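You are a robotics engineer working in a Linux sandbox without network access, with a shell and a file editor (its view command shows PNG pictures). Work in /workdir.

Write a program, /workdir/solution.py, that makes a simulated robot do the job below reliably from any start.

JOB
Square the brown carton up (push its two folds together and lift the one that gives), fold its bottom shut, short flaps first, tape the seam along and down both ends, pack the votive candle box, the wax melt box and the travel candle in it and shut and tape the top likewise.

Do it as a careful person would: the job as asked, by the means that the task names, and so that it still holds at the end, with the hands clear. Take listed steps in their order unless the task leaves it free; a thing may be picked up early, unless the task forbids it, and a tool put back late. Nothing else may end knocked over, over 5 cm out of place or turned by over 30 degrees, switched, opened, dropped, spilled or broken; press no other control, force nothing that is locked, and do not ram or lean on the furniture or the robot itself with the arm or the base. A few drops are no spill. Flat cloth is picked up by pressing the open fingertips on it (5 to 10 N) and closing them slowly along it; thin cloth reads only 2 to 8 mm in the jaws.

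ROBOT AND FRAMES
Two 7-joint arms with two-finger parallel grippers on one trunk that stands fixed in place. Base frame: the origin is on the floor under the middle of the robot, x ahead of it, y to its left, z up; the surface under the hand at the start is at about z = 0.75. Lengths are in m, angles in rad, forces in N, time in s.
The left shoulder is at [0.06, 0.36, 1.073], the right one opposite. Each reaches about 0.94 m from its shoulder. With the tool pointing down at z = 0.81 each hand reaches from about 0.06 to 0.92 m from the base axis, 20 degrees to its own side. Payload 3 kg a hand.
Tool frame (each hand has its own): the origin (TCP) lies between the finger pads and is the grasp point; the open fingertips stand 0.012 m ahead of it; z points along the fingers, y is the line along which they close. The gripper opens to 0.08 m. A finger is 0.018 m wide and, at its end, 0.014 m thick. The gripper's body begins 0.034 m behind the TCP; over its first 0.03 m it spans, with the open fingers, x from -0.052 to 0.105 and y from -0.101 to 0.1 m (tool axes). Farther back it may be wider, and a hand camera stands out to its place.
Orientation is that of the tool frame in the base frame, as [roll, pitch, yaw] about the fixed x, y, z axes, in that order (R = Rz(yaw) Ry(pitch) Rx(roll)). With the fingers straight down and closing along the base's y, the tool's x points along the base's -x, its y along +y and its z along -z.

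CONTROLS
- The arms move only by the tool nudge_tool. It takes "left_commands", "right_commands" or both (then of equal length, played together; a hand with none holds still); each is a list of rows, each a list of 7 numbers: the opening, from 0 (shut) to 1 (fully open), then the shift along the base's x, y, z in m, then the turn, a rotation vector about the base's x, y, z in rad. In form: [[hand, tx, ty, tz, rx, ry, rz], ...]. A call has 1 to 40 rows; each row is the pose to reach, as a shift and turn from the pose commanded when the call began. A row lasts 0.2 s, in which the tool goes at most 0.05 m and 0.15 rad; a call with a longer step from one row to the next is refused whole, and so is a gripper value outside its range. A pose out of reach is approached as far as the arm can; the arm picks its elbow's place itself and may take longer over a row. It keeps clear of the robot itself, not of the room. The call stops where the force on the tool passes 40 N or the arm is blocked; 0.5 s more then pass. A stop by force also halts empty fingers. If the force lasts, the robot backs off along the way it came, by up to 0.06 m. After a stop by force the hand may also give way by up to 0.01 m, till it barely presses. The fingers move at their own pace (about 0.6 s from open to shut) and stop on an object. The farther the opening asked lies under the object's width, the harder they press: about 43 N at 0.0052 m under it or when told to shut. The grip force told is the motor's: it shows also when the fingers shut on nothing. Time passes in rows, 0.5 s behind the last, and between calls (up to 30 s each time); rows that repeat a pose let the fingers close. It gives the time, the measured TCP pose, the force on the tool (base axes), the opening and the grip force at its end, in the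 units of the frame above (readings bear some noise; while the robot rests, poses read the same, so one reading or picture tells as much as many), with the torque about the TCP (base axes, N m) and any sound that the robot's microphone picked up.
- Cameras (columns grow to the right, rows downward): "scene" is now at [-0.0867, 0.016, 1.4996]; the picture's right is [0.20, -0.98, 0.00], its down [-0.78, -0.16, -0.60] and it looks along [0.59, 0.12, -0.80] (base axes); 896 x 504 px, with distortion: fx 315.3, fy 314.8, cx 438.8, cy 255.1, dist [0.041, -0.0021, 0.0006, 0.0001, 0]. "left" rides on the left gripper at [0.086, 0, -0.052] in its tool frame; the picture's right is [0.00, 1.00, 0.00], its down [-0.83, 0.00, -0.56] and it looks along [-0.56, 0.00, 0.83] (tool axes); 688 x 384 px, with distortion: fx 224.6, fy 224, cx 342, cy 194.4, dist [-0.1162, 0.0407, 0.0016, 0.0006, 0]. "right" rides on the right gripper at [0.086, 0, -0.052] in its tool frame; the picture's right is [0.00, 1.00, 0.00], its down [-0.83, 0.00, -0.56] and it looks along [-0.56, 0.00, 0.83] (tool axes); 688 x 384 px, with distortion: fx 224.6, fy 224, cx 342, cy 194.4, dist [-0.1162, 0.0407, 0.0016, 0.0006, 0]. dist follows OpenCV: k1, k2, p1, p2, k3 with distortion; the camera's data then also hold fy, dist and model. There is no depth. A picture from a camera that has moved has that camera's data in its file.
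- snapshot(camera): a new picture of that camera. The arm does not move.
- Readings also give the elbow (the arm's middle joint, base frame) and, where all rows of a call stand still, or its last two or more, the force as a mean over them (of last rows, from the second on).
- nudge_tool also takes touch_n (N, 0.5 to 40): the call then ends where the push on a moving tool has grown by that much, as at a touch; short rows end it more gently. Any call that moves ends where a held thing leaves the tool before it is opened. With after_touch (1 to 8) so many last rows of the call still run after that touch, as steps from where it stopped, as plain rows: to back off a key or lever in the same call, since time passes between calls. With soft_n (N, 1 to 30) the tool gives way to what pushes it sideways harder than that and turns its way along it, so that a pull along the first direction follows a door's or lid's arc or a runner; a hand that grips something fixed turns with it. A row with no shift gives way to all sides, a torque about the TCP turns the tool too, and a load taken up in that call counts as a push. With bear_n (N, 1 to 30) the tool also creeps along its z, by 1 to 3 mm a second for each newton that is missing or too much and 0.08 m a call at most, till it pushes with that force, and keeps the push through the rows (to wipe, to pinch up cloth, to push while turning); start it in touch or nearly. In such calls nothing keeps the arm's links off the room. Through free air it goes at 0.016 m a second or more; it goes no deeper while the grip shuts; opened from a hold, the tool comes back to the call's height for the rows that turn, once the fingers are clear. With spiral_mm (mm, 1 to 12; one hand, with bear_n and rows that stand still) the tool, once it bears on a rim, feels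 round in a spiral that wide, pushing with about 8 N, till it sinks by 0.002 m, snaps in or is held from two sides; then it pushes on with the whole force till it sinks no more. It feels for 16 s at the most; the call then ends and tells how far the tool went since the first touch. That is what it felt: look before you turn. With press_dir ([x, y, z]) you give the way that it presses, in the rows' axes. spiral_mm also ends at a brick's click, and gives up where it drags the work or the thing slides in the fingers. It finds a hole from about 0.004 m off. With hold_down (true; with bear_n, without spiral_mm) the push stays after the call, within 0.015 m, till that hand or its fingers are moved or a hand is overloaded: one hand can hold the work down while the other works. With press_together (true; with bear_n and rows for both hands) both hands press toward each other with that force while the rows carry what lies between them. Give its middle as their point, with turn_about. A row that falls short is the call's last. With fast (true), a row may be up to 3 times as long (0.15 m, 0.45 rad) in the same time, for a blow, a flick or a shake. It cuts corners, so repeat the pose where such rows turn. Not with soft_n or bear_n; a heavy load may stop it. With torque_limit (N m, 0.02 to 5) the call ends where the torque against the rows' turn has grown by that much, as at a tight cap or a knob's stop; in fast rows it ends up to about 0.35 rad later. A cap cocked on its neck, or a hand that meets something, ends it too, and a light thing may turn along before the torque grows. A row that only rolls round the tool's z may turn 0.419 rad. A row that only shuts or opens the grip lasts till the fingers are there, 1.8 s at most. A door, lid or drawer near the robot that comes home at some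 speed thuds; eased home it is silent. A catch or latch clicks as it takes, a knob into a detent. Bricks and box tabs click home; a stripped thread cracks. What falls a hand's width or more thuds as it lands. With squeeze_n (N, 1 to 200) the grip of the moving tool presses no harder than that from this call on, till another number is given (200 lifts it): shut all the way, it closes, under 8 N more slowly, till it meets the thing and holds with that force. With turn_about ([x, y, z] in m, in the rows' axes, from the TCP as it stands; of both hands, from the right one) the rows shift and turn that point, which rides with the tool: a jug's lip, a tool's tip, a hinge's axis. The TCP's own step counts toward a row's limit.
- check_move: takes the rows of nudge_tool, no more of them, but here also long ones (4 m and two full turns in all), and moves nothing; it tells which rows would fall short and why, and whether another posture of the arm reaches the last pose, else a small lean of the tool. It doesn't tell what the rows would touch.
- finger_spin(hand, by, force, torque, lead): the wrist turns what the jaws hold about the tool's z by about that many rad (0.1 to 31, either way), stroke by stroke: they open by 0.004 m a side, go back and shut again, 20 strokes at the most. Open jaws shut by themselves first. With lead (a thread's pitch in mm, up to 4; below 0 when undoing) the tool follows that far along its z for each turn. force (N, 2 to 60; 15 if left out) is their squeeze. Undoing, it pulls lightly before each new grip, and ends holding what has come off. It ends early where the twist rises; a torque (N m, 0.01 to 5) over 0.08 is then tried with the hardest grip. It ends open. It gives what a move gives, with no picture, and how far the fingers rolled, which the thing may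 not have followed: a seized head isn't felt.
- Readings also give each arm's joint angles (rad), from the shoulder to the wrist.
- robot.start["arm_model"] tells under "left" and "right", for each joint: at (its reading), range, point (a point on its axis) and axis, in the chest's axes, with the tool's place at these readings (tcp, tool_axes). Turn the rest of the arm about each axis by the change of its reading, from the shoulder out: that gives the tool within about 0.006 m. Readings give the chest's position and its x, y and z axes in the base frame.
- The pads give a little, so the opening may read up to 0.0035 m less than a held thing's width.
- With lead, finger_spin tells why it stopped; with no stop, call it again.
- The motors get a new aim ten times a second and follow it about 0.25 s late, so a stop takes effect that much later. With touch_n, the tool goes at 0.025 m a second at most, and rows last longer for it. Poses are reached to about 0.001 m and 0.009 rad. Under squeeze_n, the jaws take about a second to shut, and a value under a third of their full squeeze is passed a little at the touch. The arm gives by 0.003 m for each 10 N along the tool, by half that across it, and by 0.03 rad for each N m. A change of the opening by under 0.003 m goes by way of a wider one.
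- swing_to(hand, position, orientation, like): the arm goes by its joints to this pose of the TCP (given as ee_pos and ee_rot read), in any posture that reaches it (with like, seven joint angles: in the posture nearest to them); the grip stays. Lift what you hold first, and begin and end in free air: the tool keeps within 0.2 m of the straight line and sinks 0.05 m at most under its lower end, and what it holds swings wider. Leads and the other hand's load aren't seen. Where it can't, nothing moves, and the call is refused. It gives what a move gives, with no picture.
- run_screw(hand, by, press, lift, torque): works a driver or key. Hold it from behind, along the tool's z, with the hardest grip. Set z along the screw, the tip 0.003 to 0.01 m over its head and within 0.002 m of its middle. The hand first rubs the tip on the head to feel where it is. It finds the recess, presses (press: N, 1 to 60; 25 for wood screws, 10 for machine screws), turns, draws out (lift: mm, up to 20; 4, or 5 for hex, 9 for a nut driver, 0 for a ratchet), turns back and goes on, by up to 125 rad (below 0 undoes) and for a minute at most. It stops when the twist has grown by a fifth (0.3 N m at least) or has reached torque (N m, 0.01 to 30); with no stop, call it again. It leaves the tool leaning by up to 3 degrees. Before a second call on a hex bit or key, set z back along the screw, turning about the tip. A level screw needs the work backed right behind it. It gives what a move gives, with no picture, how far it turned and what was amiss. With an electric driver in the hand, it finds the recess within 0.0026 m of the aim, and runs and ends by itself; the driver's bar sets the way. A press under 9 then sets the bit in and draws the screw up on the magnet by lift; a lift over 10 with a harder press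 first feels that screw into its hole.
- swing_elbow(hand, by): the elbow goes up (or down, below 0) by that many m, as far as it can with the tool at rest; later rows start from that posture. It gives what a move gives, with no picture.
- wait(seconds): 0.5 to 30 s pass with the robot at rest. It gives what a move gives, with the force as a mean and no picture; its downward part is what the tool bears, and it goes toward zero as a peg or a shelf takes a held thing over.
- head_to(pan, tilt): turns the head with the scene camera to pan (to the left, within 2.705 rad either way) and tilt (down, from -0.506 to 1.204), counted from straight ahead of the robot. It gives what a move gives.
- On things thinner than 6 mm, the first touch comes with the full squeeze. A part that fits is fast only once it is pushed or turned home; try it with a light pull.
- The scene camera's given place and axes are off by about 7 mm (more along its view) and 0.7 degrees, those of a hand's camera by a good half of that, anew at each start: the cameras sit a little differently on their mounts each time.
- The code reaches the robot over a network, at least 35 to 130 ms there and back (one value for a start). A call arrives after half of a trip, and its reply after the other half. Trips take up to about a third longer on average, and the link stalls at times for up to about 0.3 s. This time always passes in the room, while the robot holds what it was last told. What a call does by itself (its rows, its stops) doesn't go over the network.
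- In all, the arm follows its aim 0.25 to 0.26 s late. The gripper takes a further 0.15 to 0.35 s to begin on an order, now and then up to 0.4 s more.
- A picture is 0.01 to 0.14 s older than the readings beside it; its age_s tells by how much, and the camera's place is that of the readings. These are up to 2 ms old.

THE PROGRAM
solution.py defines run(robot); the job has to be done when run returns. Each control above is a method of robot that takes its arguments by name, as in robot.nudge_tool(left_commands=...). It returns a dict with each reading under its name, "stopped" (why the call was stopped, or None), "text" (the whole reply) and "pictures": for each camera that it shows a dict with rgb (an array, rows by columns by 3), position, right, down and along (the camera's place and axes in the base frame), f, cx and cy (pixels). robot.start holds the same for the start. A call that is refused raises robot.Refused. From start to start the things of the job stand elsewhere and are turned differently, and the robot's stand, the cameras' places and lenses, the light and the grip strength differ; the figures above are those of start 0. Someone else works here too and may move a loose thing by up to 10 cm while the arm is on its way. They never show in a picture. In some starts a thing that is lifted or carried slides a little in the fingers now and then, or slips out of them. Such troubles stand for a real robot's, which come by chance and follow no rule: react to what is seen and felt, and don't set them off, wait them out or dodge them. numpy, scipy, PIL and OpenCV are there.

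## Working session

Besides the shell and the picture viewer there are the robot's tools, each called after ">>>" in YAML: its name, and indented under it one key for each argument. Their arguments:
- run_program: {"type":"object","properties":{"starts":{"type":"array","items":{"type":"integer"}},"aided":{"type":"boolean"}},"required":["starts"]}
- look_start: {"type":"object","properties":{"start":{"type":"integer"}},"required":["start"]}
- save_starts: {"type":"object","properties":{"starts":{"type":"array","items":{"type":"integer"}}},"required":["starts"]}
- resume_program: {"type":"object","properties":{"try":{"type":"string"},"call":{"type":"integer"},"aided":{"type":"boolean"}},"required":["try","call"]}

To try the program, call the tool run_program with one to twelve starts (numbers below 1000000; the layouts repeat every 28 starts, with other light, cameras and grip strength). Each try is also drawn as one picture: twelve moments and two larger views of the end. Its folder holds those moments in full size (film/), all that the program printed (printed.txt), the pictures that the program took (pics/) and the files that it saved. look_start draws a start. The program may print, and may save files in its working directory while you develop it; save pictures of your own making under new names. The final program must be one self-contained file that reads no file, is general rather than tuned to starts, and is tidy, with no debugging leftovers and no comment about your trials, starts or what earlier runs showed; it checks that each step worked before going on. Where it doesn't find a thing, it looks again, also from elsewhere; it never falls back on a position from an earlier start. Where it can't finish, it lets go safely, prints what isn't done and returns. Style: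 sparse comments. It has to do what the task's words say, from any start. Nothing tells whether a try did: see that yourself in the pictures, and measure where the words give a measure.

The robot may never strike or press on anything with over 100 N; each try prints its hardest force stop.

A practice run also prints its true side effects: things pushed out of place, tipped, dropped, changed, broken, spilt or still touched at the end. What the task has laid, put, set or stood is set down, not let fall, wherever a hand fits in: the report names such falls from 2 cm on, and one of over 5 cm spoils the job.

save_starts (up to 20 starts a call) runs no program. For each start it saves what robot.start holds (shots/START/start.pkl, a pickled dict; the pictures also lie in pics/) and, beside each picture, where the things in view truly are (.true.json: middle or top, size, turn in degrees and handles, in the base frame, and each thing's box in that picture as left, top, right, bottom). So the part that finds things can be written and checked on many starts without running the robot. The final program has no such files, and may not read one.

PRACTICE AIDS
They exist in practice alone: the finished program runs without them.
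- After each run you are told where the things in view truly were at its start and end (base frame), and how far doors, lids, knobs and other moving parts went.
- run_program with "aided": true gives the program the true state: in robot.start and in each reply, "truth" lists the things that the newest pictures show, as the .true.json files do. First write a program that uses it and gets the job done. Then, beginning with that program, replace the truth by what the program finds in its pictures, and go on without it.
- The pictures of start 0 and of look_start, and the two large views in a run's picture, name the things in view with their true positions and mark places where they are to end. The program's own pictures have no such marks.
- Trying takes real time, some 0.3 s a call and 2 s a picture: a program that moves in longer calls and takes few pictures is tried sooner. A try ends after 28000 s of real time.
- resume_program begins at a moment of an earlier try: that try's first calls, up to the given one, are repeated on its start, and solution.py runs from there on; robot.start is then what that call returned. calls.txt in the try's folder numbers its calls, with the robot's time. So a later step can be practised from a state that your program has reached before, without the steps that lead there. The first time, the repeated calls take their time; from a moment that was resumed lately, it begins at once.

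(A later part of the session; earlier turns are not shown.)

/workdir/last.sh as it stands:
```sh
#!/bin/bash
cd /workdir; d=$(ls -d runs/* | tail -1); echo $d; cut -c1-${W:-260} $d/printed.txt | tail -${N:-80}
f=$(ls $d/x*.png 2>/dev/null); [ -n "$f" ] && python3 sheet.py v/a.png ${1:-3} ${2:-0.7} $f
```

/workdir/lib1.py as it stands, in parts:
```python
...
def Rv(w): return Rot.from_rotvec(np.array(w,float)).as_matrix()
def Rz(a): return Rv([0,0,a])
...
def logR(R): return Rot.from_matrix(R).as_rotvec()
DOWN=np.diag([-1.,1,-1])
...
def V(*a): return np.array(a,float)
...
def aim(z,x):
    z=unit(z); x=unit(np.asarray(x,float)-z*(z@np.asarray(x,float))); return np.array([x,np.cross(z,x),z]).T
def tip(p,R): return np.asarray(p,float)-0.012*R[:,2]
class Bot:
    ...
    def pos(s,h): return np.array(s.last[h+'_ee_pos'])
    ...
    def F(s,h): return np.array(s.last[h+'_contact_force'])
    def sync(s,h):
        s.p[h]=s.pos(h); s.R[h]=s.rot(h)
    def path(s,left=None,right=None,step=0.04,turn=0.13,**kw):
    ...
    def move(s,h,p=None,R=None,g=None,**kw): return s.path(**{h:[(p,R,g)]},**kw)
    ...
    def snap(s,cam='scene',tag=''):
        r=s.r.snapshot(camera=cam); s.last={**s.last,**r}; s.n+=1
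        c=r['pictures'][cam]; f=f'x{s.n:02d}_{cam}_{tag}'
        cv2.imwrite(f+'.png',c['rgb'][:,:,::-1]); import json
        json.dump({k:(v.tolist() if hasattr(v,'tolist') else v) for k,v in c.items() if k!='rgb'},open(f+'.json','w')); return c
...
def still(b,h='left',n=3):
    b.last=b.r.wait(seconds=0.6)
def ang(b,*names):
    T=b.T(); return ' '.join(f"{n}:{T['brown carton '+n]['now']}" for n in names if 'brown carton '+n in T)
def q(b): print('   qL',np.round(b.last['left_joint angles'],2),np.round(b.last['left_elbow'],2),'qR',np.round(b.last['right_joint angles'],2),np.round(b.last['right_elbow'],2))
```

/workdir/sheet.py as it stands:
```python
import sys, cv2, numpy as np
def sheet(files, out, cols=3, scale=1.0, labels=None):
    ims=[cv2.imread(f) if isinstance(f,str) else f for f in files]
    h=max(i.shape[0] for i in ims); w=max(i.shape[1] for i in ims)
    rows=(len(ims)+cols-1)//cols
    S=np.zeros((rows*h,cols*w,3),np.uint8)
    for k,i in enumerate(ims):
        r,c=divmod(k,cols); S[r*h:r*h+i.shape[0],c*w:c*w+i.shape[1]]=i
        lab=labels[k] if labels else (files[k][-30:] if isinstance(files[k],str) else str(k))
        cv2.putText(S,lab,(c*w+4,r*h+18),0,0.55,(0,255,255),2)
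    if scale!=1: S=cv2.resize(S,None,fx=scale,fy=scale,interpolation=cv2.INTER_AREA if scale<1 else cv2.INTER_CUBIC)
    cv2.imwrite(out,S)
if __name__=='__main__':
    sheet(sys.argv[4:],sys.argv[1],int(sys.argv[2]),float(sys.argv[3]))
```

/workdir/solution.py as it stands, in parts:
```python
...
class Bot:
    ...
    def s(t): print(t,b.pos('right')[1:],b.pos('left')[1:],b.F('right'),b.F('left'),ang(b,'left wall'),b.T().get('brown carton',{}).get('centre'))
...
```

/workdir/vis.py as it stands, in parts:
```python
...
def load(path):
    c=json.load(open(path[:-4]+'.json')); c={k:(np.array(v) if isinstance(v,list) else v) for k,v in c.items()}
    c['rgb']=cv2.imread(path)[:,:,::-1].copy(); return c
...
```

```bash
cd /workdir; cat lib1.py > solution.py; cat >> solution.py <<'E'
def run(robot):
    import pickle
    b=Bot(robot); rng=np.random.default_rng(0); log=[]
    def rec(kind,rows=None):
        log.append(dict(kind=kind,rows=rows,**{k:v for k,v in b.last.items() if k not in('pictures','truth','arm_model')}))
    b.move('left',[0.35,0.36,1.15]); rec('left')
    b.move('right',[0.5,-0.2,1.1]); rec('init')
    def go(p,R,n=None):
        d=p-b.p['right']; w=logR(R@b.R['right'].T)
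        n=n or int(np.ceil(max(np.linalg.norm(d)/0.04,np.linalg.norm(w)/0.13,1)))
        rows=[[1.0,*map(float,d*k/n),*map(float,w*k/n)] for k in range(1,n+1)]
        b.last=robot.nudge_tool(right_commands=rows); b.p['right']=p; b.R['right']=R; rec('go',rows)
        if b.last['stopped']: b.sync('right'); print('stop',b.last['stopped'])
    go(b.p['right'],b.R['right'],10)
    for i in range(8):
        go(b.p['right']+rng.uniform(-0.025,0.025,3),Rv(rng.uniform(-0.08,0.08,3))@b.R['right'],1)
    b.last=robot.swing_elbow(hand='right',by=-0.08); rec('elbow'); q(b)
    go(b.p['right'],b.R['right'],10); q(b)
    for i in range(8):
        go(b.p['right']+rng.uniform(-0.025,0.025,3),Rv(rng.uniform(-0.08,0.08,3))@b.R['right'],1)
    for i in range(22):
        go(V(0.48,-0.2,1.08)+rng.uniform(-1,1,3)*[0.12,0.15,0.06],Rv(rng.uniform(-1,1,3)*[0.8,0.6,0])@Rz(rng.uniform(-0.5,1.5))@DOWN)
    go(V(0.48,-0.2,1.08),DOWN); q(b)
    t=b.last['t']
    b.last=robot.swing_to(hand='right',position=[0.48,-0.2,1.08],orientation=b.last['right_ee_rot'],like=[-0.3,0.5,0.9,2.2,-0.6,0.8,0.5]); rec('swing'); q(b); print(b.last['t']-t, b.last['text'][-300:])
    pickle.dump((log,robot.start['arm_model']),open('log.pkl','wb'))
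E
```

```text
(no output)
```

>>> run_program:
  starts: [8]

```text
start 8: the program ran to its end; ended at 76 s after 45 calls; force stops 0; side effects: none; picture: runs/010_start8/film.png
truly, at the start (base frame, m): votive candle box middle [0.524, 0.444, 0.77], turned -107.0 degrees; brown carton inside top [0.643, 0.209, 0.823], turned -121.0 degrees; wax melt box middle [0.766, 0.359, 0.764], turned 40.0 degrees; travel candle middle [0.729, 0.481, 0.77], turned -144.0 degrees; brown carton back top flap middle [0.68, 0.024, 0.761], turned to 0.0 degrees (shut 90.0, open 0.0); brown carton back wall middle [0.608, 0.067, 0.761], turned to 178.0 degrees (shut 90.0, open 0.0); red tape gun middle [0.659, -0.163, 0.779], turned 5.0 degrees; brown carton back bottom flap middle [0.536, 0.11, 0.761], turned to 0.0 degrees (shut 90.0, open 0.0); brown carton front top flap middle [0.752, 0.145, 0.752], turned to 0.0 degrees (shut 90.0, open 0.0); brown carton left top flap middle [0.764, 0.172, 0.758], turned to 0.0 degrees (shut 90.0, open 0.0); brown carton left wall middle [0.695, 0.213, 0.758], turned to 2.0 degrees (shut 90.0, open 0.0); brown carton front bottom flap middle [0.607, 0.23, 0.752], turned to 0.0 degrees (shut 90.0, open 0.0); brown carton left bottom flap middle [0.626, 0.254, 0.758], turned to 0.0 degrees (shut 90.0, open 0.0); carton leaflet middle [0.969, 0.14, 0.883], turned -90.0 degrees; advent candle middle [0.65, -0.415, 0.808], turned 90.0 degrees; advent candle middle [0.595, -0.415, 0.808], turned 90.0 degrees
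truly, at the end (base frame, m): votive candle box middle [0.524, 0.444, 0.77], turned -107.0 degrees; brown carton inside top [0.643, 0.209, 0.823], turned -121.0 degrees; wax melt box middle [0.766, 0.359, 0.764], turned 40.0 degrees; travel candle middle [0.729, 0.481, 0.77], turned -144.0 degrees; red tape gun middle [0.659, -0.163, 0.779], turned 5.0 degrees; advent candle middle [0.595, -0.415, 0.808], turned 90.0 degrees; advent candle middle [0.65, -0.415, 0.808], turned 90.0 degrees; advent candle middle [0.705, -0.415, 0.808], turned 90.0 degrees; candle block middle [0.65, -0.415, 0.765], turned -90.0 degrees; brown carton right wall middle [0.593, 0.041, 0.754], turned to 2.0 degrees (shut 90.0, open 0.0); brown carton right bottom flap middle [0.524, 0.082, 0.754], turned to -0.0 degrees (shut 90.0, open 0.0); brown carton back wall middle [0.608, 0.067, 0.761], turned to 178.0 degrees (shut 90.0, open 0.0); brown carton back top flap middle [0.68, 0.024, 0.761], turned to 0.0 degrees (shut 90.0, open 0.0); brown carton back bottom flap middle [0.536, 0.11, 0.761], turned to 0.0 degrees (shut 90.0, open 0.0)
truly, parts that move: brown carton back top flap turns from 90 (shut) to 0 (open) degrees: 0 at the start, 0 to 0 on the way, 0 at the end; brown carton back wall turns from 90 (shut) to 0 (open) degrees: 178 at the start, 178 to 178 on the way, 178 at the end; brown carton back bottom flap turns from 90 (shut) to 0 (open) degrees: 0 at the start, 0 to 0 on the way, 0 at the end; brown carton front top flap turns from 90 (shut) to 0 (open) degrees: 0 at the start, 0 to 0 on the way, 0 at the end; brown carton left top flap turns from 90 (shut) to 0 (open) degrees: 0 at the start, 0 to 0 on the way, 0 at the end; brown carton left wall turns from 90 (shut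) to 0 (open) degrees: 2 at the start, 2 to 2 on the way, 2 at the end; brown carton front bottom flap turns from 90 (shut) to 0 (open) degrees: 0 at the start, 0 to 0 on the way, 0 at the end; brown carton left bottom flap turns from 90 (shut) to 0 (open) degrees: 0 at the start, 0 to 0 on the way, 0 at the end
   qL [-0.07 -0.87  0.05  2.6   0.04  1.41 -0.04] [-0.13  0.34  1.34] qR [ 1.88 -0.76 -1.35  2.03 -0.6   1.49  0.74] [ 0.2  -0.53  1.31]
   qL [-0.07 -0.87  0.05  2.6   0.04  1.41 -0.04] [-0.13  0.34  1.34] qR [ 1.88 -0.76 -1.35  2.03 -0.6   1.49  0.74] [ 0.2  -0.53  1.31]
   qL [-0.07 -0.87  0.05  2.6   0.04  1.41 -0.04] [-0.13  0.34  1.34] qR [ 1.58 -0.69 -1.06  2.34 -0.62  1.25  0.86] [ 0.13 -0.53  1.34]
   qL [-0.07 -0.87  0.05  2.6   0.04  1.41 -0.04] [-0.13  0.34  1.34] qR [ 0.21 -0.3   0.15  2.37  0.05  1.07  0.32] [ 0.04 -0.35  1.4 ]
2.9000000000000057  0.0]
right_grip_width: 0.0799
right_grip_force: 0.1
right_joint angles: [0.206, -0.304, 0.147, 2.374, 0.051, 1.07, 0.321]
right_elbow: [0.0389, -0.3494, 1.398]
chest position: [0.0001, -0.0, 1.073]
chest axes: [[1.0, 0.0, -0.0001], [0.0, 1.0, 0.0], [0.0001, 0.0, 1.0]]
head pan, tilt: [0.379, 0.757]
```

```bash
cd /workdir; cat > kin.py <<'E'
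import numpy as np, pickle
from scipy.spatial.transform import Rotation as Rot
def rot(a,t):
    K=np.array([[0,-a[2],a[1]],[a[2],0,-a[0]],[-a[1],a[0],0]]); return np.eye(3)+np.sin(t)*K+(1-np.cos(t))*K@K
class Arm:
    def __init__(s,m,chest=(0,0,1.073)):
        s.q0=np.array(m['at']); s.lim=np.array(m['range']); s.P=np.array(m['point'])+chest
        s.A=np.array(m['axis']); s.A/=np.linalg.norm(s.A,axis=1)[:,None]; s.tcp=np.array(m['tcp'])+chest; s.R=Rot.from_matrix(np.array(m['tool_axes']).T).as_matrix()
    def fk(s,q):
        R=np.eye(3); t=np.zeros(3); P=[];A=[]
        for i in range(7):
            P.append(R@s.P[i]+t); A.append(R@s.A[i])
            r=rot(s.A[i],q[i]-s.q0[i]); t=t+R@(s.P[i]-r@s.P[i]); R=R@r
        p=R@s.tcp+t; P=np.array(P);A=np.array(A)
        return p,R@s.R,np.vstack([np.cross(A,p-P).T,A.T]),P,A
E
python3 - <<'E'
from kin import *
np.set_printoptions(precision=3,suppress=True,linewidth=170)
log,m=pickle.load(open('runs/010_start8/log.pkl','rb')); a=Arm(m['right'])
prev=None
for l in log:
    q=np.array(l['right_joint angles']); p,R,J,P,A=a.fk(q)
    if prev is not None:
        qm=(q+prev)/2; J=a.fk(qm)[2]; n=np.linalg.svd(J)[2][-1]; n*=np.sign(n[0])
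        print(l['kind'],len(l['rows'] or []),f"dt {l['t']-tp:.1f}",q,f"err {np.linalg.norm(p-l['right_ee_pos']):.4f} |dq| {np.linalg.norm(q-prev):.3f} null {n@(q-prev):.3f}", n if len(l['rows'] or [])<2 else '')
    prev=q; tp=l['t']
E
```

```text
init 0 dt 1.9 [ 0.346 -0.267  0.002  2.292  0.002  1.115  0.344] err 0.0012 |dq| 1.021 null -0.017 [ 0.693 -0.003 -0.715  0.     0.078 -0.001 -0.054]
go 10 dt 2.6 [ 0.346 -0.265  0.002  2.288  0.     1.119  0.346] err 0.0006 |dq| 0.007 null 0.001 
go 1 dt 0.9 [ 0.337 -0.194  0.003  2.26  -0.063  1.141  0.304] err 0.0012 |dq| 0.110 null -0.002 [ 0.711  0.001 -0.67  -0.001 -0.166  0.005  0.134]
go 1 dt 0.8 [ 0.337 -0.154 -0.007  2.208  0.028  1.18   0.33 ] err 0.0004 |dq| 0.122 null -0.002 [ 0.713 -0.    -0.682 -0.001 -0.125  0.002  0.101]
go 1 dt 0.7 [ 0.312 -0.089 -0.03   2.093 -0.009  1.306  0.29 ] err 0.0008 |dq| 0.194 null -0.002 [ 0.716 -0.002 -0.69   0.    -0.083 -0.001  0.068]
go 1 dt 0.8 [ 0.318 -0.077 -0.016  2.133 -0.063  1.295  0.309] err 0.0004 |dq| 0.073 null -0.002 [ 0.714 -0.001 -0.696 -0.001 -0.055  0.002  0.046]
go 1 dt 0.7 [ 0.304 -0.08  -0.038  2.072  0.007  1.363  0.209] err 0.0005 |dq| 0.155 null -0.002 [ 0.714 -0.001 -0.697 -0.    -0.051  0.001  0.043]
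go 1 dt 0.8 [ 0.29  -0.045 -0.056  2.077  0.042  1.325  0.195] err 0.0006 |dq| 0.068 null 0.001 [ 0.713 -0.002 -0.699  0.    -0.04  -0.001  0.034]
go 1 dt 0.8 [ 0.304 -0.038 -0.035  2.014  0.037  1.395  0.271] err 0.0002 |dq| 0.124 null -0.003 [ 0.712 -0.001 -0.702  0.    -0.027 -0.001  0.022]
go 1 dt 0.7 [ 0.29  -0.061 -0.052  2.063  0.077  1.312  0.201] err 0.0003 |dq| 0.130 null -0.001 [ 0.713 -0.002 -0.7    0.    -0.032 -0.002  0.027]
elbow 0 dt 3.0 [ 1.881 -0.759 -1.351  2.026 -0.599  1.494  0.744] err 0.0006 |dq| 2.344 null 2.335 [ 0.704 -0.232 -0.525 -0.019 -0.313  0.085  0.264]
go 10 dt 2.6 [ 1.88  -0.757 -1.353  2.026 -0.597  1.494  0.742] err 0.0007 |dq| 0.004 null -0.003 
go 1 dt 0.7 [ 1.888 -0.707 -1.323  2.009 -0.515  1.559  0.833] err 0.0004 |dq| 0.152 null -0.011 [ 0.246 -0.64   0.07  -0.06  -0.505  0.312  0.411]
go 1 dt 0.9 [ 1.759 -0.768 -1.243  2.105 -0.539  1.487  0.887] err 0.0004 |dq| 0.211 null 0.009 [ 0.296 -0.63   0.012 -0.058 -0.496  0.298  0.421]
go 1 dt 0.9 [ 1.7   -0.799 -1.236  2.183 -0.586  1.428  0.855] err 0.0004 |dq| 0.131 null -0.013 [ 0.319 -0.616 -0.036 -0.06  -0.495  0.315  0.413]
go 1 dt 0.8 [ 1.761 -0.768 -1.237  2.192 -0.597  1.461  0.859] err 0.0010 |dq| 0.077 null 0.018 [ 0.322 -0.615 -0.057 -0.061 -0.487  0.329  0.407]
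go 1 dt 0.8 [ 1.84  -0.737 -1.265  2.161 -0.572  1.478  0.812] err 0.0011 |dq| 0.110 null -0.016 [ 0.32  -0.62  -0.057 -0.061 -0.481  0.327  0.409]
go 1 dt 0.7 [ 1.911 -0.723 -1.319  2.068 -0.578  1.522  0.745] err 0.0004 |dq| 0.153 null 0.008 [ 0.291 -0.633 -0.01  -0.061 -0.488  0.323  0.411]
go 1 dt 0.8 [ 1.864 -0.759 -1.248  2.107 -0.593  1.464  0.733] err 0.0003 |dq| 0.117 null -0.010 [ 0.294 -0.628  0.003 -0.061 -0.495  0.326  0.405]
go 1 dt 0.7 [ 2.053 -0.782 -1.421  2.005 -0.564  1.463  0.646] err 0.0007 |dq| 0.292 null 0.004 [ 0.238 -0.635  0.063 -0.061 -0.515  0.321  0.405]
go 9 dt 2.4 [ 1.902 -1.168 -1.068  2.496 -0.84   1.018  0.208] err 0.0003 |dq| 1.002 null -0.027 
go 8 dt 2.2 [ 2.272 -0.951 -1.592  1.562 -0.667  2.012 -0.218] err 0.0009 |dq| 1.591 null 0.071 
go 6 dt 1.7 [ 2.049 -0.759 -1.384  1.984 -1.028  2.19  -0.527] err 0.0005 |dq| 0.752 null 0.001 
go 8 dt 2.2 [ 2.028 -0.752 -1.107  2.447 -0.846  1.428  0.777] err 0.0004 |dq| 1.614 null -0.096 
go 6 dt 1.7 [ 1.541 -1.082 -0.737  2.602 -1.216  1.74   0.483] err 0.0010 |dq| 0.910 null 0.022 
go 5 dt 1.6 [ 2.217 -0.627 -1.326  2.061 -0.864  1.583  0.414] err 0.0002 |dq| 1.207 null -0.040 
go 7 dt 1.9 [ 2.164 -0.897 -1.576  1.677 -0.52   1.731  0.377] err 0.0006 |dq| 0.654 null 0.004 
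go 3 dt 1.2 [ 2.059 -0.723 -1.58   1.655 -0.634  1.911  0.319] err 0.0008 |dq| 0.301 null -0.022 
go 10 dt 2.7 [ 1.871 -1.288 -1.257  2.402 -0.536  1.48  -0.089] err 0.0007 |dq| 1.174 null 0.006 
go 10 dt 2.6 [ 1.639 -0.822 -1.143  2.321 -0.33   1.714  0.747] err 0.0005 |dq| 1.042 null 0.004 
go 6 dt 1.7 [ 1.691 -0.661 -0.848  2.353 -0.668  1.208  1.03 ] err 0.0007 |dq| 0.753 null -0.017 
go 9 dt 2.4 [ 2.096 -1.04  -1.251  2.136 -0.344  1.51   0.131] err 0.0004 |dq| 1.234 null -0.003 
go 7 dt 2.1 [ 1.845 -0.909 -1.499  2.026 -0.557  1.396  0.316] err 0.0006 |dq| 0.496 null 0.014 
go 8 dt 2.1 [ 2.477 -0.387 -1.838  1.824 -0.726  1.606  1.14 ] err 0.0003 |dq| 1.257 null 0.028 
go 10 dt 2.6 [ 2.286 -1.009 -1.747  1.676 -0.314  1.553  0.487] err 0.0004 |dq| 1.026 null 0.018 
go 6 dt 1.8 [ 1.541 -0.696 -0.977  2.519 -0.44   1.115  1.265] err 0.0002 |dq| 1.664 null 0.007 
go 6 dt 1.7 [ 1.391 -0.37  -0.757  2.515 -1.03   0.841  1.656] err 0.0005 |dq| 0.868 null -0.017 
go 10 dt 2.6 [ 1.854 -0.925 -1.314  2.365 -0.201  0.949  0.967] err 0.0005 |dq| 1.424 null -0.057 
go 10 dt 2.5 [ 1.267 -1.403 -0.852  2.569 -0.723  1.62   0.005] err 0.0003 |dq| 1.574 null 0.009 
go 6 dt 1.8 [ 1.972 -0.775 -1.265  2.169 -0.45   1.517  0.328] err 0.0004 |dq| 1.188 null -0.039 
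go 10 dt 2.5 [ 1.553 -1.126 -1.244  2.803 -1.328  0.4    0.271] err 0.0005 |dq| 1.650 null 0.014 
go 8 dt 2.2 [ 2.173 -1.03  -1.379  1.977 -0.445  1.557 -0.145] err 0.0006 |dq| 1.840 null 0.000 
go 10 dt 2.6 [ 1.581 -0.689 -1.058  2.34  -0.621  1.251  0.862] err 0.0004 |dq| 1.357 null 0.003 
swing 0 dt 2.9 [ 0.206 -0.304  0.147  2.374  0.051  1.07   0.321] err 0.0002 |dq| 2.066 null -2.064 [ 0.675 -0.152 -0.563 -0.021 -0.342  0.092  0.281]
```

```bash
cd /workdir; python3 -c "import mujoco; print(mujoco.__version__)"; cat lib1.py > solution.py; cat >> solution.py <<'E'
def run(robot):
    b=Bot(robot)
    x=0.44; yl=0.26; yr=-0.08
    RL=aim([0,0,-1],[0,1,0]); RR=aim([0,0,-1],[0,-1,0])
    pl=tip([x,yl+0.016,0.7515],RL); pr=tip([x,yr-0.018,0.7515],RR)
    b.move('left',[0.44,0.3,1.0])
    b.path(left=[(pl+[0,0,0.1],RL,0.7)],right=[(pr+[0,0,0.1],RR,0.7)])
    b.path(left=[(pl+[0,0,0.02],),(pl,)],right=[(pr+[0,0,0.02],),(pr,)],step=0.02); q(b)
    b.move('right',pr+[0,0.012,0],step=0.005)
    b.snap('scene')
    def s(t): print(t,b.pos('right')[1:],b.pos('left')[1:],b.F('right'),b.F('left'),ang(b,'left wall'))
    for i in range(8):
        f=b.F('left')[1]
        if f>26: break
        d=min(0.004,(29-f)*0.0003)
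        b.path(left=[(b.p['left']-[0,d,0],)],right=[(b.p['right']+[0,d,0],)],step=0.002); still(b)
    s('push')
    p0=b.p['right'].copy(); l0=b.p['left'].copy()
    for a in (3,6,10,15,25,45):
        rel=np.interp(a,[0,6,15,25],[0,0.001,0.005,0.007])
        b.path(left=[(l0+[0,rel,0],)],right=[(p0+[0,-rel+0.14*(1-np.cos(a*D)),0.14*np.sin(a*D)-0.006*a/45],)],step=0.004); still(b)
        s(f'arc {a}')
    b.snap('scene'); q(b)
    for k in range(3):
        b.move('right',b.p['right']+[0,-0.015,0],step=0.005); still(b); s('back')
    b.snap('scene')
    b.last=robot.wait(seconds=10); s('10s')
E
```

```text
3.10.0
```

>>> run_program:
  starts: [9]
  aided: true

```text
start 9: the program ran to its end; ended at 49 s after 32 calls; force stops 0; side effects: none; picture: runs/011_start9/film.png
truly, at the start (base frame, m): brown carton middle [0.44, 0.16, 0.752], turned -90.0 degrees; votive candle box middle [0.43, 0.395, 0.77], turned 58.0 degrees; brown carton inside top [0.398, 0.16, 0.823], turned -90.0 degrees; wax melt box middle [0.338, 0.453, 0.764], turned 93.0 degrees; travel candle middle [0.626, 0.402, 0.77], turned 110.0 degrees; brown carton back wall middle [0.44, 0.02, 0.761], turned to 178.0 degrees (shut 90.0, open 0.0); brown carton back top flap middle [0.524, 0.02, 0.761], turned to 0.0 degrees (shut 90.0, open 0.0); brown carton front top flap middle [0.524, 0.16, 0.752], turned to 0.0 degrees (shut 90.0, open 0.0); brown carton left wall middle [0.44, 0.19, 0.758], turned to 2.0 degrees (shut 90.0, open 0.0); brown carton left top flap middle [0.52, 0.19, 0.758], turned to 0.0 degrees (shut 90.0, open 0.0); brown carton back bottom flap middle [0.356, 0.02, 0.761], turned to 0.0 degrees (shut 90.0, open 0.0); brown carton front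 bottom flap middle [0.356, 0.16, 0.752], turned to 0.0 degrees (shut 90.0, open 0.0); brown carton left bottom flap middle [0.36, 0.19, 0.758], turned to 0.0 degrees (shut 90.0, open 0.0); carton leaflet middle [0.769, 0.09, 0.883], turned -90.0 degrees; red tape gun middle [0.459, -0.213, 0.779], turned 5.0 degrees
truly, at the end (base frame, m): brown carton middle [0.44, 0.161, 0.752], turned -90.0 degrees; votive candle box middle [0.43, 0.395, 0.77], turned 58.0 degrees; brown carton inside top [0.398, 0.161, 0.823], turned -90.0 degrees; wax melt box middle [0.338, 0.453, 0.764], turned 93.0 degrees; travel candle middle [0.626, 0.402, 0.77], turned 110.0 degrees; brown carton left wall middle [0.44, 0.194, 0.773], turned to 14.5 degrees (shut 90.0, open 0.0); brown carton left top flap middle [0.52, 0.194, 0.773], turned to 0.0 degrees (shut 90.0, open 0.0); brown carton left bottom flap middle [0.36, 0.193, 0.773], turned to 0.0 degrees (shut 90.0, open 0.0); brown carton right wall middle [0.44, -0.008, 0.769], turned to 14.5 degrees (shut 90.0, open 0.0); brown carton back wall middle [0.44, 0.025, 0.791], turned to 165.5 degrees (shut 90.0, open 0.0); brown carton front top flap middle [0.524, 0.161, 0.752], turned to 0.1 degrees (shut 90.0, open 0.0); brown carton front bottom flap middle [0.356, 0.161, 0.752], turned to 0.0 degrees (shut 90.0, open 0.0); brown carton right bottom flap middle [0.36, -0.008, 0.769], turned to -0.0 degrees (shut 90.0, open 0.0); brown carton right top flap middle [0.52, -0.007, 0.769], turned to -0.0 degrees (shut 90.0, open 0.0); red tape gun middle [0.459, -0.213, 0.779], turned 5.0 degrees; brown carton back bottom flap middle [0.356, 0.025, 0.791], turned to 0.0 degrees (shut 90.0, open 0.0)
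truly, parts that move: brown carton back wall turns from 90 (shut) to 0 (open) degrees: 178 at the start, 133.7 to 178 on the way, 165.5 at the end; brown carton back top flap turns from 90 (shut) to 0 (open) degrees: 0 at the start, 0 to 0 on the way, 0 at the end; brown carton front top flap turns from 90 (shut) to 0 (open) degrees: 0 at the start, 0 to 0.1 on the way, 0.1 at the end; brown carton left wall turns from 90 (shut) to 0 (open) degrees: 2 at the start, 2 to 46.3 on the way, 14.5 at the end; brown carton left top flap turns from 90 (shut) to 0 (open) degrees: 0 at the start, 0 to 0 on the way, 0 at the end; brown carton back bottom flap turns from 90 (shut) to 0 (open) degrees: 0 at the start, 0 to 0 on the way, 0 at the end; brown carton front bottom flap turns from 90 (shut) to 0 (open) degrees: 0 at the start, 0 to 0 on the way, 0 at the end; brown carton left bottom flap turns from 90 (shut) to 0 (open) degrees: 0 at the start, 0 to 0 on the way, 0 at the end
   qL [ 0.2   0.34  0.01  2.71 -0.04  0.1  -1.32] [0.24 0.32 1.34] qR [ 0.53  0.43  0.06  2.49 -0.1   0.23 -0.9 ] [ 0.24 -0.25  1.33]
push [-0.0837  0.7634] [0.2731 0.7644] [ -0.6 -26.    4.9] [-0.8 27.2  3.2] left wall:2.0
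arc 3 [-0.084   0.7682] [0.2727 0.7639] [  0.5 -25.2  -0.6] [-1.7 23.8  2.8] left wall:3.6
arc 6 [-0.0832  0.7753] [0.2729 0.7639] [  0.2 -22.1   0.5] [ 1.3 22.7  2. ] left wall:6.6
arc 10 [-0.0818  0.7853] [0.2729 0.7637] [ -1.4 -18.6   1.3] [-0.5 18.1  2.8] left wall:10.8
arc 15 [-0.0797  0.796 ] [0.2739 0.7637] [  0.1 -14.2   1.4] [-0.9 12.9  1.7] left wall:15.4
arc 25 [-0.071   0.8196] [0.2743 0.7636] [-0.8 -8.9  2.1] [0.4 9.  1.2] left wall:25.6
arc 45 [-0.0434  0.8584] [0.275  0.7632] [-0.1 -8.2  5.5] [ 0.2 11.1 -0.8] left wall:46.3
   qL [ 0.21  0.34 -0.    2.71 -0.05  0.1  -1.3 ] [0.24 0.32 1.34] qR [ 0.56  0.23  0.12  2.42 -0.05  0.5  -0.85] [ 0.18 -0.27  1.36]
back [-0.056   0.8561] [0.2717 0.7635] [ 0.2 -1.7  0.5] [ 0.7  1.2 -0.4] left wall:38.2
back [-0.0697  0.8568] [0.2713 0.7636] [0.1 0.5 0.7] [ 0.6 -0.1  0.2] left wall:14.5
back [-0.085   0.8575] [0.2713 0.7636] [ 0.8  0.  -0.5] [-0.1  0.1 -1. ] left wall:14.5
10s [-0.085   0.8575] [0.2714 0.7636] [ 0.7  0.9 -0.8] [ 0.4 -0.1 -0.5] left wall:14.5
```

```bash
N=0 /workdir/last.sh 3 0.7
```

```text
runs/011_start9
```

View /workdir/v/a.png

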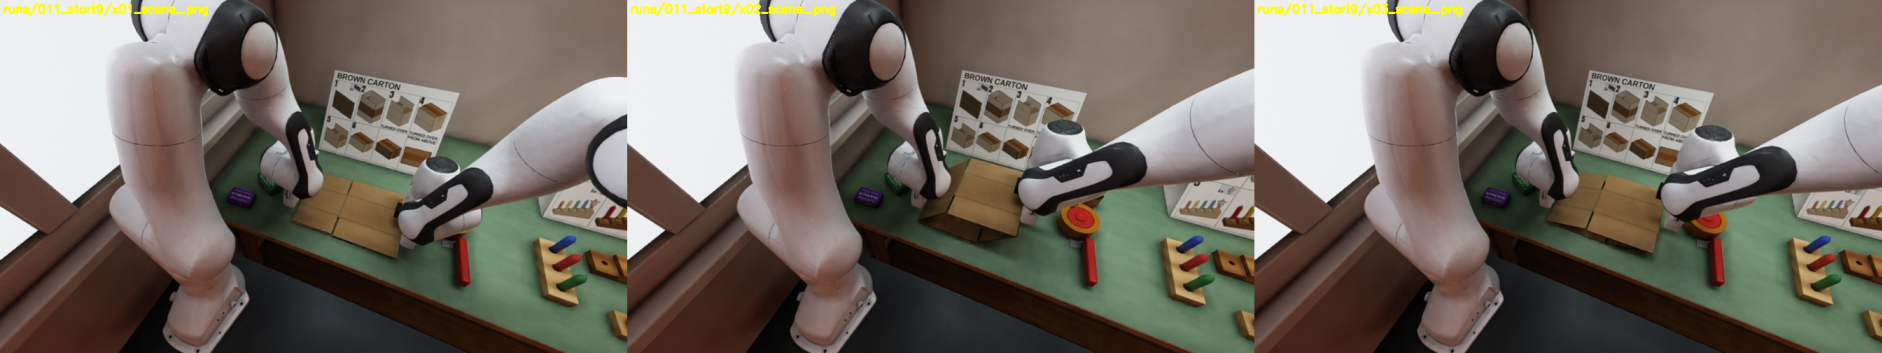

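```bash
cd /workdir; sed -n 20,26p runs/011_start9/calls.txt | tr '\n' ';'; cat lib1.py > solution.py; cat >> solution.py <<'E'
def run(robot):
    b=Bot(robot); b.g['left']=b.g['right']=0.7
    b.snap('scene')
    def s(t): print(t,b.pos('right')[1:],b.pos('left')[1:],b.F('right'),b.F('left'),ang(b,'left wall','right wall'),b.T().get('brown carton',{}).get('centre'),b.T().get('brown carton',{}).get('tilt'))
    s('start'); yA=0.2615
    for a in (55,65,75,85):
        t=a*D
        yl=yA+0.052-0.05/np.tan(t)+0.004/np.sin(t)
        b.path(left=[([0.44,yl,0.7635],)],right=[([0.44,yA-0.2-0.14*np.cos(t)-0.004*np.sin(t)-0.009+0.002,0.754+0.14*np.sin(t)+0.003],)],step=0.004); still(b)
        s(f'arc {a}')
    b.snap('scene')
    for k in range(4):
        b.move('right',b.p['right']+[0,-0.025,-0.003*k],step=0.005); still(b); s('back')
    b.move('right',b.p['right']+[0,-0.02,0.05]); s('free'); b.snap('scene')
    T=b.T(); t=T['brown carton left wall']['now']*D; piv=V(*T['brown carton left wall']['pivot'])
    yA=piv[1]+0.14*np.cos(t)
    b.move('left',[0.44,yA+0.052-0.05/np.tan(t)+0.004/np.sin(t)+0.002,0.7635],step=0.005)
    def top(t): return V(0.44,yA-0.14-0.14*np.cos(t),0.758+0.14*np.sin(t)+0.012)
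    b.path(right=[(b.p['right']*[1,1,0]+[0,0,0.94],),(top(t)*[1,1,0]+[0,0,0.94],),(top(t)+[0,0,0.002],)],step=0.02)
    b.move('right',top(t)-[0,0,0.002],step=0.002); still(b); s('on top')
    for a in (75,90,105,120):
        if a*D<t+0.05: continue
        ts=np.linspace(t,a*D,8)[1:]; t=a*D
        b.path(left=[([0.44,yA+0.052-0.05/np.tan(u)+0.004/np.sin(u)+(0 if a<80 else 0.02),0.7635+(0 if a<80 else 0.05)],) for u in ts],right=[(top(u)-[0,0,0.002],) for u in ts],step=0.01); still(b); s(f'top {a}')
        if a==75: b.path(left=[([0.44,0.36,0.85],),([0.44,0.38,0.98],)])
        if a==75: break
    for a in (90,105,120):
        ts=np.linspace(t,a*D,8)[1:]; t=a*D
        b.path(right=[(top(u)-[0,0,0.002],) for u in ts],step=0.01); still(b); s(f'top {a}')
    b.snap('scene')
    b.move('right',b.p['right']+[0,-0.02,0.05],step=0.005); still(b); s('free'); b.snap('scene')
E
```

```text
20 25.1 s nudge_tool;21 26.3 s wait;22 29.3 s nudge_tool;23 30.5 s wait;24 30.6 s snapshot;25 31.9 s nudge_tool;26 33.0 s wait;
```

>>> resume_program:
  try: "011_start9"
  call: 23
  aided: true

```text
start 9: the program ran to its end; ended at 84 s after 37 calls; force stops 0; side effects: none; picture: runs/012_start9/film.png
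truly, at the start (base frame, m): brown carton middle [0.44, 0.16, 0.752], turned -90.0 degrees; votive candle box middle [0.43, 0.395, 0.77], turned 58.0 degrees; brown carton inside top [0.398, 0.16, 0.823], turned -90.0 degrees; wax melt box middle [0.338, 0.453, 0.764], turned 93.0 degrees; travel candle middle [0.626, 0.402, 0.77], turned 110.0 degrees; brown carton back wall middle [0.44, 0.02, 0.761], turned to 178.0 degrees (shut 90.0, open 0.0); brown carton back top flap middle [0.524, 0.02, 0.761], turned to 0.0 degrees (shut 90.0, open 0.0); brown carton front top flap middle [0.524, 0.16, 0.752], turned to 0.0 degrees (shut 90.0, open 0.0); brown carton left wall middle [0.44, 0.19, 0.758], turned to 2.0 degrees (shut 90.0, open 0.0); brown carton left top flap middle [0.52, 0.19, 0.758], turned to 0.0 degrees (shut 90.0, open 0.0); brown carton back bottom flap middle [0.356, 0.02, 0.761], turned to 0.0 degrees (shut 90.0, open 0.0); brown carton front bottom flap middle [0.356, 0.16, 0.752], turned to 0.0 degrees (shut 90.0, open 0.0); brown carton left bottom flap middle [0.36, 0.19, 0.758], turned to 0.0 degrees (shut 90.0, open 0.0); carton leaflet middle [0.769, 0.09, 0.883], turned -90.0 degrees; red tape gun middle [0.459, -0.213, 0.779], turned 5.0 degrees
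truly, at the end (base frame, m): brown carton middle [0.439, 0.169, 0.752], turned -90.0 degrees; votive candle box middle [0.43, 0.395, 0.77], turned 58.0 degrees; brown carton inside top [0.397, 0.168, 0.823], turned -90.0 degrees; wax melt box middle [0.338, 0.453, 0.764], turned 93.0 degrees; travel candle middle [0.626, 0.402, 0.77], turned 110.0 degrees; brown carton left wall middle [0.439, 0.209, 0.79], turned to 29.6 degrees (shut 90.0, open 0.0); brown carton left bottom flap middle [0.359, 0.208, 0.79], turned to 0.0 degrees (shut 90.0, open 0.0); brown carton left top flap middle [0.519, 0.209, 0.79], turned to 0.0 degrees (shut 90.0, open 0.0); brown carton back wall middle [0.44, 0.047, 0.825], turned to 150.4 degrees (shut 90.0, open 0.0); brown carton front bottom flap middle [0.355, 0.168, 0.752], turned to 0.1 degrees (shut 90.0, open 0.0); brown carton front top flap middle [0.523, 0.169, 0.752], turned to 0.1 degrees (shut 90.0, open 0.0); brown carton back bottom flap middle [0.356, 0.047, 0.825], turned to 0.0 degrees (shut 90.0, open 0.0); brown carton back top flap middle [0.524, 0.047, 0.825], turned to 0.0 degrees (shut 90.0, open 0.0); brown carton right bottom flap middle [0.36, 0.007, 0.787], turned to -0.0 degrees (shut 90.0, open 0.0); carton leaflet middle [0.769, 0.09, 0.883], turned -90.0 degrees; red tape gun middle [0.459, -0.213, 0.779], turned 5.0 degrees
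truly, parts that move: brown carton back wall turns from 90 (shut) to 0 (open) degrees: 178 at the start, 97.9 to 178 on the way, 150.4 at the end; brown carton back top flap turns from 90 (shut) to 0 (open) degrees: 0 at the start, 0 to 0 on the way, 0 at the end; brown carton front top flap turns from 90 (shut) to 0 (open) degrees: 0 at the start, 0 to 0.1 on the way, 0.1 at the end; brown carton left wall turns from 90 (shut) to 0 (open) degrees: 2 at the start, 2 to 82.1 on the way, 29.6 at the end; brown carton left top flap turns from 90 (shut) to 0 (open) degrees: 0 at the start, 0 to 0 on the way, 0 at the end; brown carton back bottom flap turns from 90 (shut) to 0 (open) degrees: 0 at the start, 0 to 0 on the way, 0 at the end; brown carton front bottom flap turns from 90 (shut) to 0 (open) degrees: 0 at the start, 0 to 0.1 on the way, 0.1 at the end; brown carton left bottom flap turns from 90 (shut) to 0 (open) degrees: 0 at the start, 0 to 0 on the way, 0 at the end
start [-0.0431  0.8583] [0.2751 0.7631] [ 0.3 -9.2  6.6] [ 0.5 11.2 -0.4] left wall:46.4 [0.44, 0.165, 0.752] 0
arc 55 [-0.0285  0.8694] [0.2805 0.7643] [ 0.6 -5.6  1.1] [-0.2  5.9  2.1] left wall:52.3 [0.439, 0.168, 0.752] 0
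arc 65 [-0.008   0.8818] [0.2917 0.767 ] [-0.2 -7.   0.6] [-0.2  6.5  9. ] left wall:61.9 [0.439, 0.169, 0.752] 0
arc 75 [0.0132 0.8912] [0.3026 0.7676] [ 0.  -9.9  4.5] [ 0.1 10.1  9.4] left wall:71.6 [0.439, 0.169, 0.752] 0
arc 85 [0.0378 0.896 ] [0.3133 0.768 ] [-0.8 -9.   5.3] [-0.6 13.9  9.9] left wall:82.1 [0.439, 0.169, 0.752] 0
back [0.0149 0.8949] [0.3094 0.7639] [-0.3 -2.4  0.8] [-0.7  2.2 -1. ] left wall:69.1 [0.439, 0.173, 0.755] 2
back [-0.0088  0.8927] [0.3093 0.7638] [-0.3 -0.5 -0.7] [ 0.7 -0.2 -0.3] left wall:33.5 [0.438, 0.197, 0.752] 0
back [-0.0341  0.8864] [0.3092 0.7638] [-0.1 -0.2  0.2] [-0.7 -0.6  0.4] left wall:33.5 [0.438, 0.197, 0.752] 0
back [-0.0585  0.8771] [0.3093 0.7638] [ 0.1 -0.5 -0.5] [-0.9 -1.1 -0.1] left wall:33.5 [0.438, 0.197, 0.752] 0
free [-0.0782  0.9274] [0.3093 0.7637] [-0.1  1.1 -0.2] [-0.6 -0.3 -0.2] left wall:33.5 [0.438, 0.197, 0.752] 0
on top [0.0433 0.8433] [0.2791 0.764 ] [-0.1  1.2  0.6] [ 0.1 -0.9  0.1] left wall:29.6 [0.439, 0.169, 0.752] 0
top 75 [0.1229 0.902 ] [0.3359 0.7637] [0.2 0.2 0. ] [-0.2  0.6  0.1] left wall:29.6 [0.439, 0.169, 0.752] 0
top 90 [0.1588 0.906 ] [0.3769 0.9817] [ 0.1  0.  -0.2] [ 1.  -0.4  0.7] left wall:29.6 [0.439, 0.169, 0.752] 0
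top 105 [0.1965 0.9022] [0.3769 0.9817] [ 0.2 -1.1 -0.2] [ 1.  -0.4 -0.4] left wall:29.6 [0.439, 0.169, 0.752] 0
top 120 [0.2293 0.8875] [0.377  0.9817] [-0.1 -0.3  0.3] [-0.9 -1.  -0.3] left wall:29.6 [0.439, 0.169, 0.752] 0
free [0.2097 0.9378] [0.377  0.9817] [0.1 0.1 0. ] [-0.4  0.5  0.5] left wall:29.6 [0.439, 0.169, 0.752] 0
```

```bash
N=30 W=150 /workdir/last.sh 3 0.7 | head -12
```

```text
runs/012_start9
start [-0.0431  0.8583] [0.2751 0.7631] [ 0.3 -9.2  6.6] [ 0.5 11.2 -0.4] left wall:46.4 [0.44, 0.165, 0.752] 0
arc 55 [-0.0285  0.8694] [0.2805 0.7643] [ 0.6 -5.6  1.1] [-0.2  5.9  2.1] left wall:52.3 [0.439, 0.168, 0.752] 0
arc 65 [-0.008   0.8818] [0.2917 0.767 ] [-0.2 -7.   0.6] [-0.2  6.5  9. ] left wall:61.9 [0.439, 0.169, 0.752] 0
arc 75 [0.0132 0.8912] [0.3026 0.7676] [ 0.  -9.9  4.5] [ 0.1 10.1  9.4] left wall:71.6 [0.439, 0.169, 0.752] 0
arc 85 [0.0378 0.896 ] [0.3133 0.768 ] [-0.8 -9.   5.3] [-0.6 13.9  9.9] left wall:82.1 [0.439, 0.169, 0.752] 0
back [0.0149 0.8949] [0.3094 0.7639] [-0.3 -2.4  0.8] [-0.7  2.2 -1. ] left wall:69.1 [0.439, 0.173, 0.755] 2
back [-0.0088  0.8927] [0.3093 0.7638] [-0.3 -0.5 -0.7] [ 0.7 -0.2 -0.3] left wall:33.5 [0.438, 0.197, 0.752] 0
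back [-0.0341  0.8864] [0.3092 0.7638] [-0.1 -0.2  0.2] [-0.7 -0.6  0.4] left wall:33.5 [0.438, 0.197, 0.752] 0
back [-0.0585  0.8771] [0.3093 0.7638] [ 0.1 -0.5 -0.5] [-0.9 -1.1 -0.1] left wall:33.5 [0.438, 0.197, 0.752] 0
free [-0.0782  0.9274] [0.3093 0.7637] [-0.1  1.1 -0.2] [-0.6 -0.3 -0.2] left wall:33.5 [0.438, 0.197, 0.752] 0
on top [0.0433 0.8433] [0.2791 0.764 ] [-0.1  1.2  0.6] [ 0.1 -0.9  0.1] left wall:29.6 [0.439, 0.169, 0.752] 0
```

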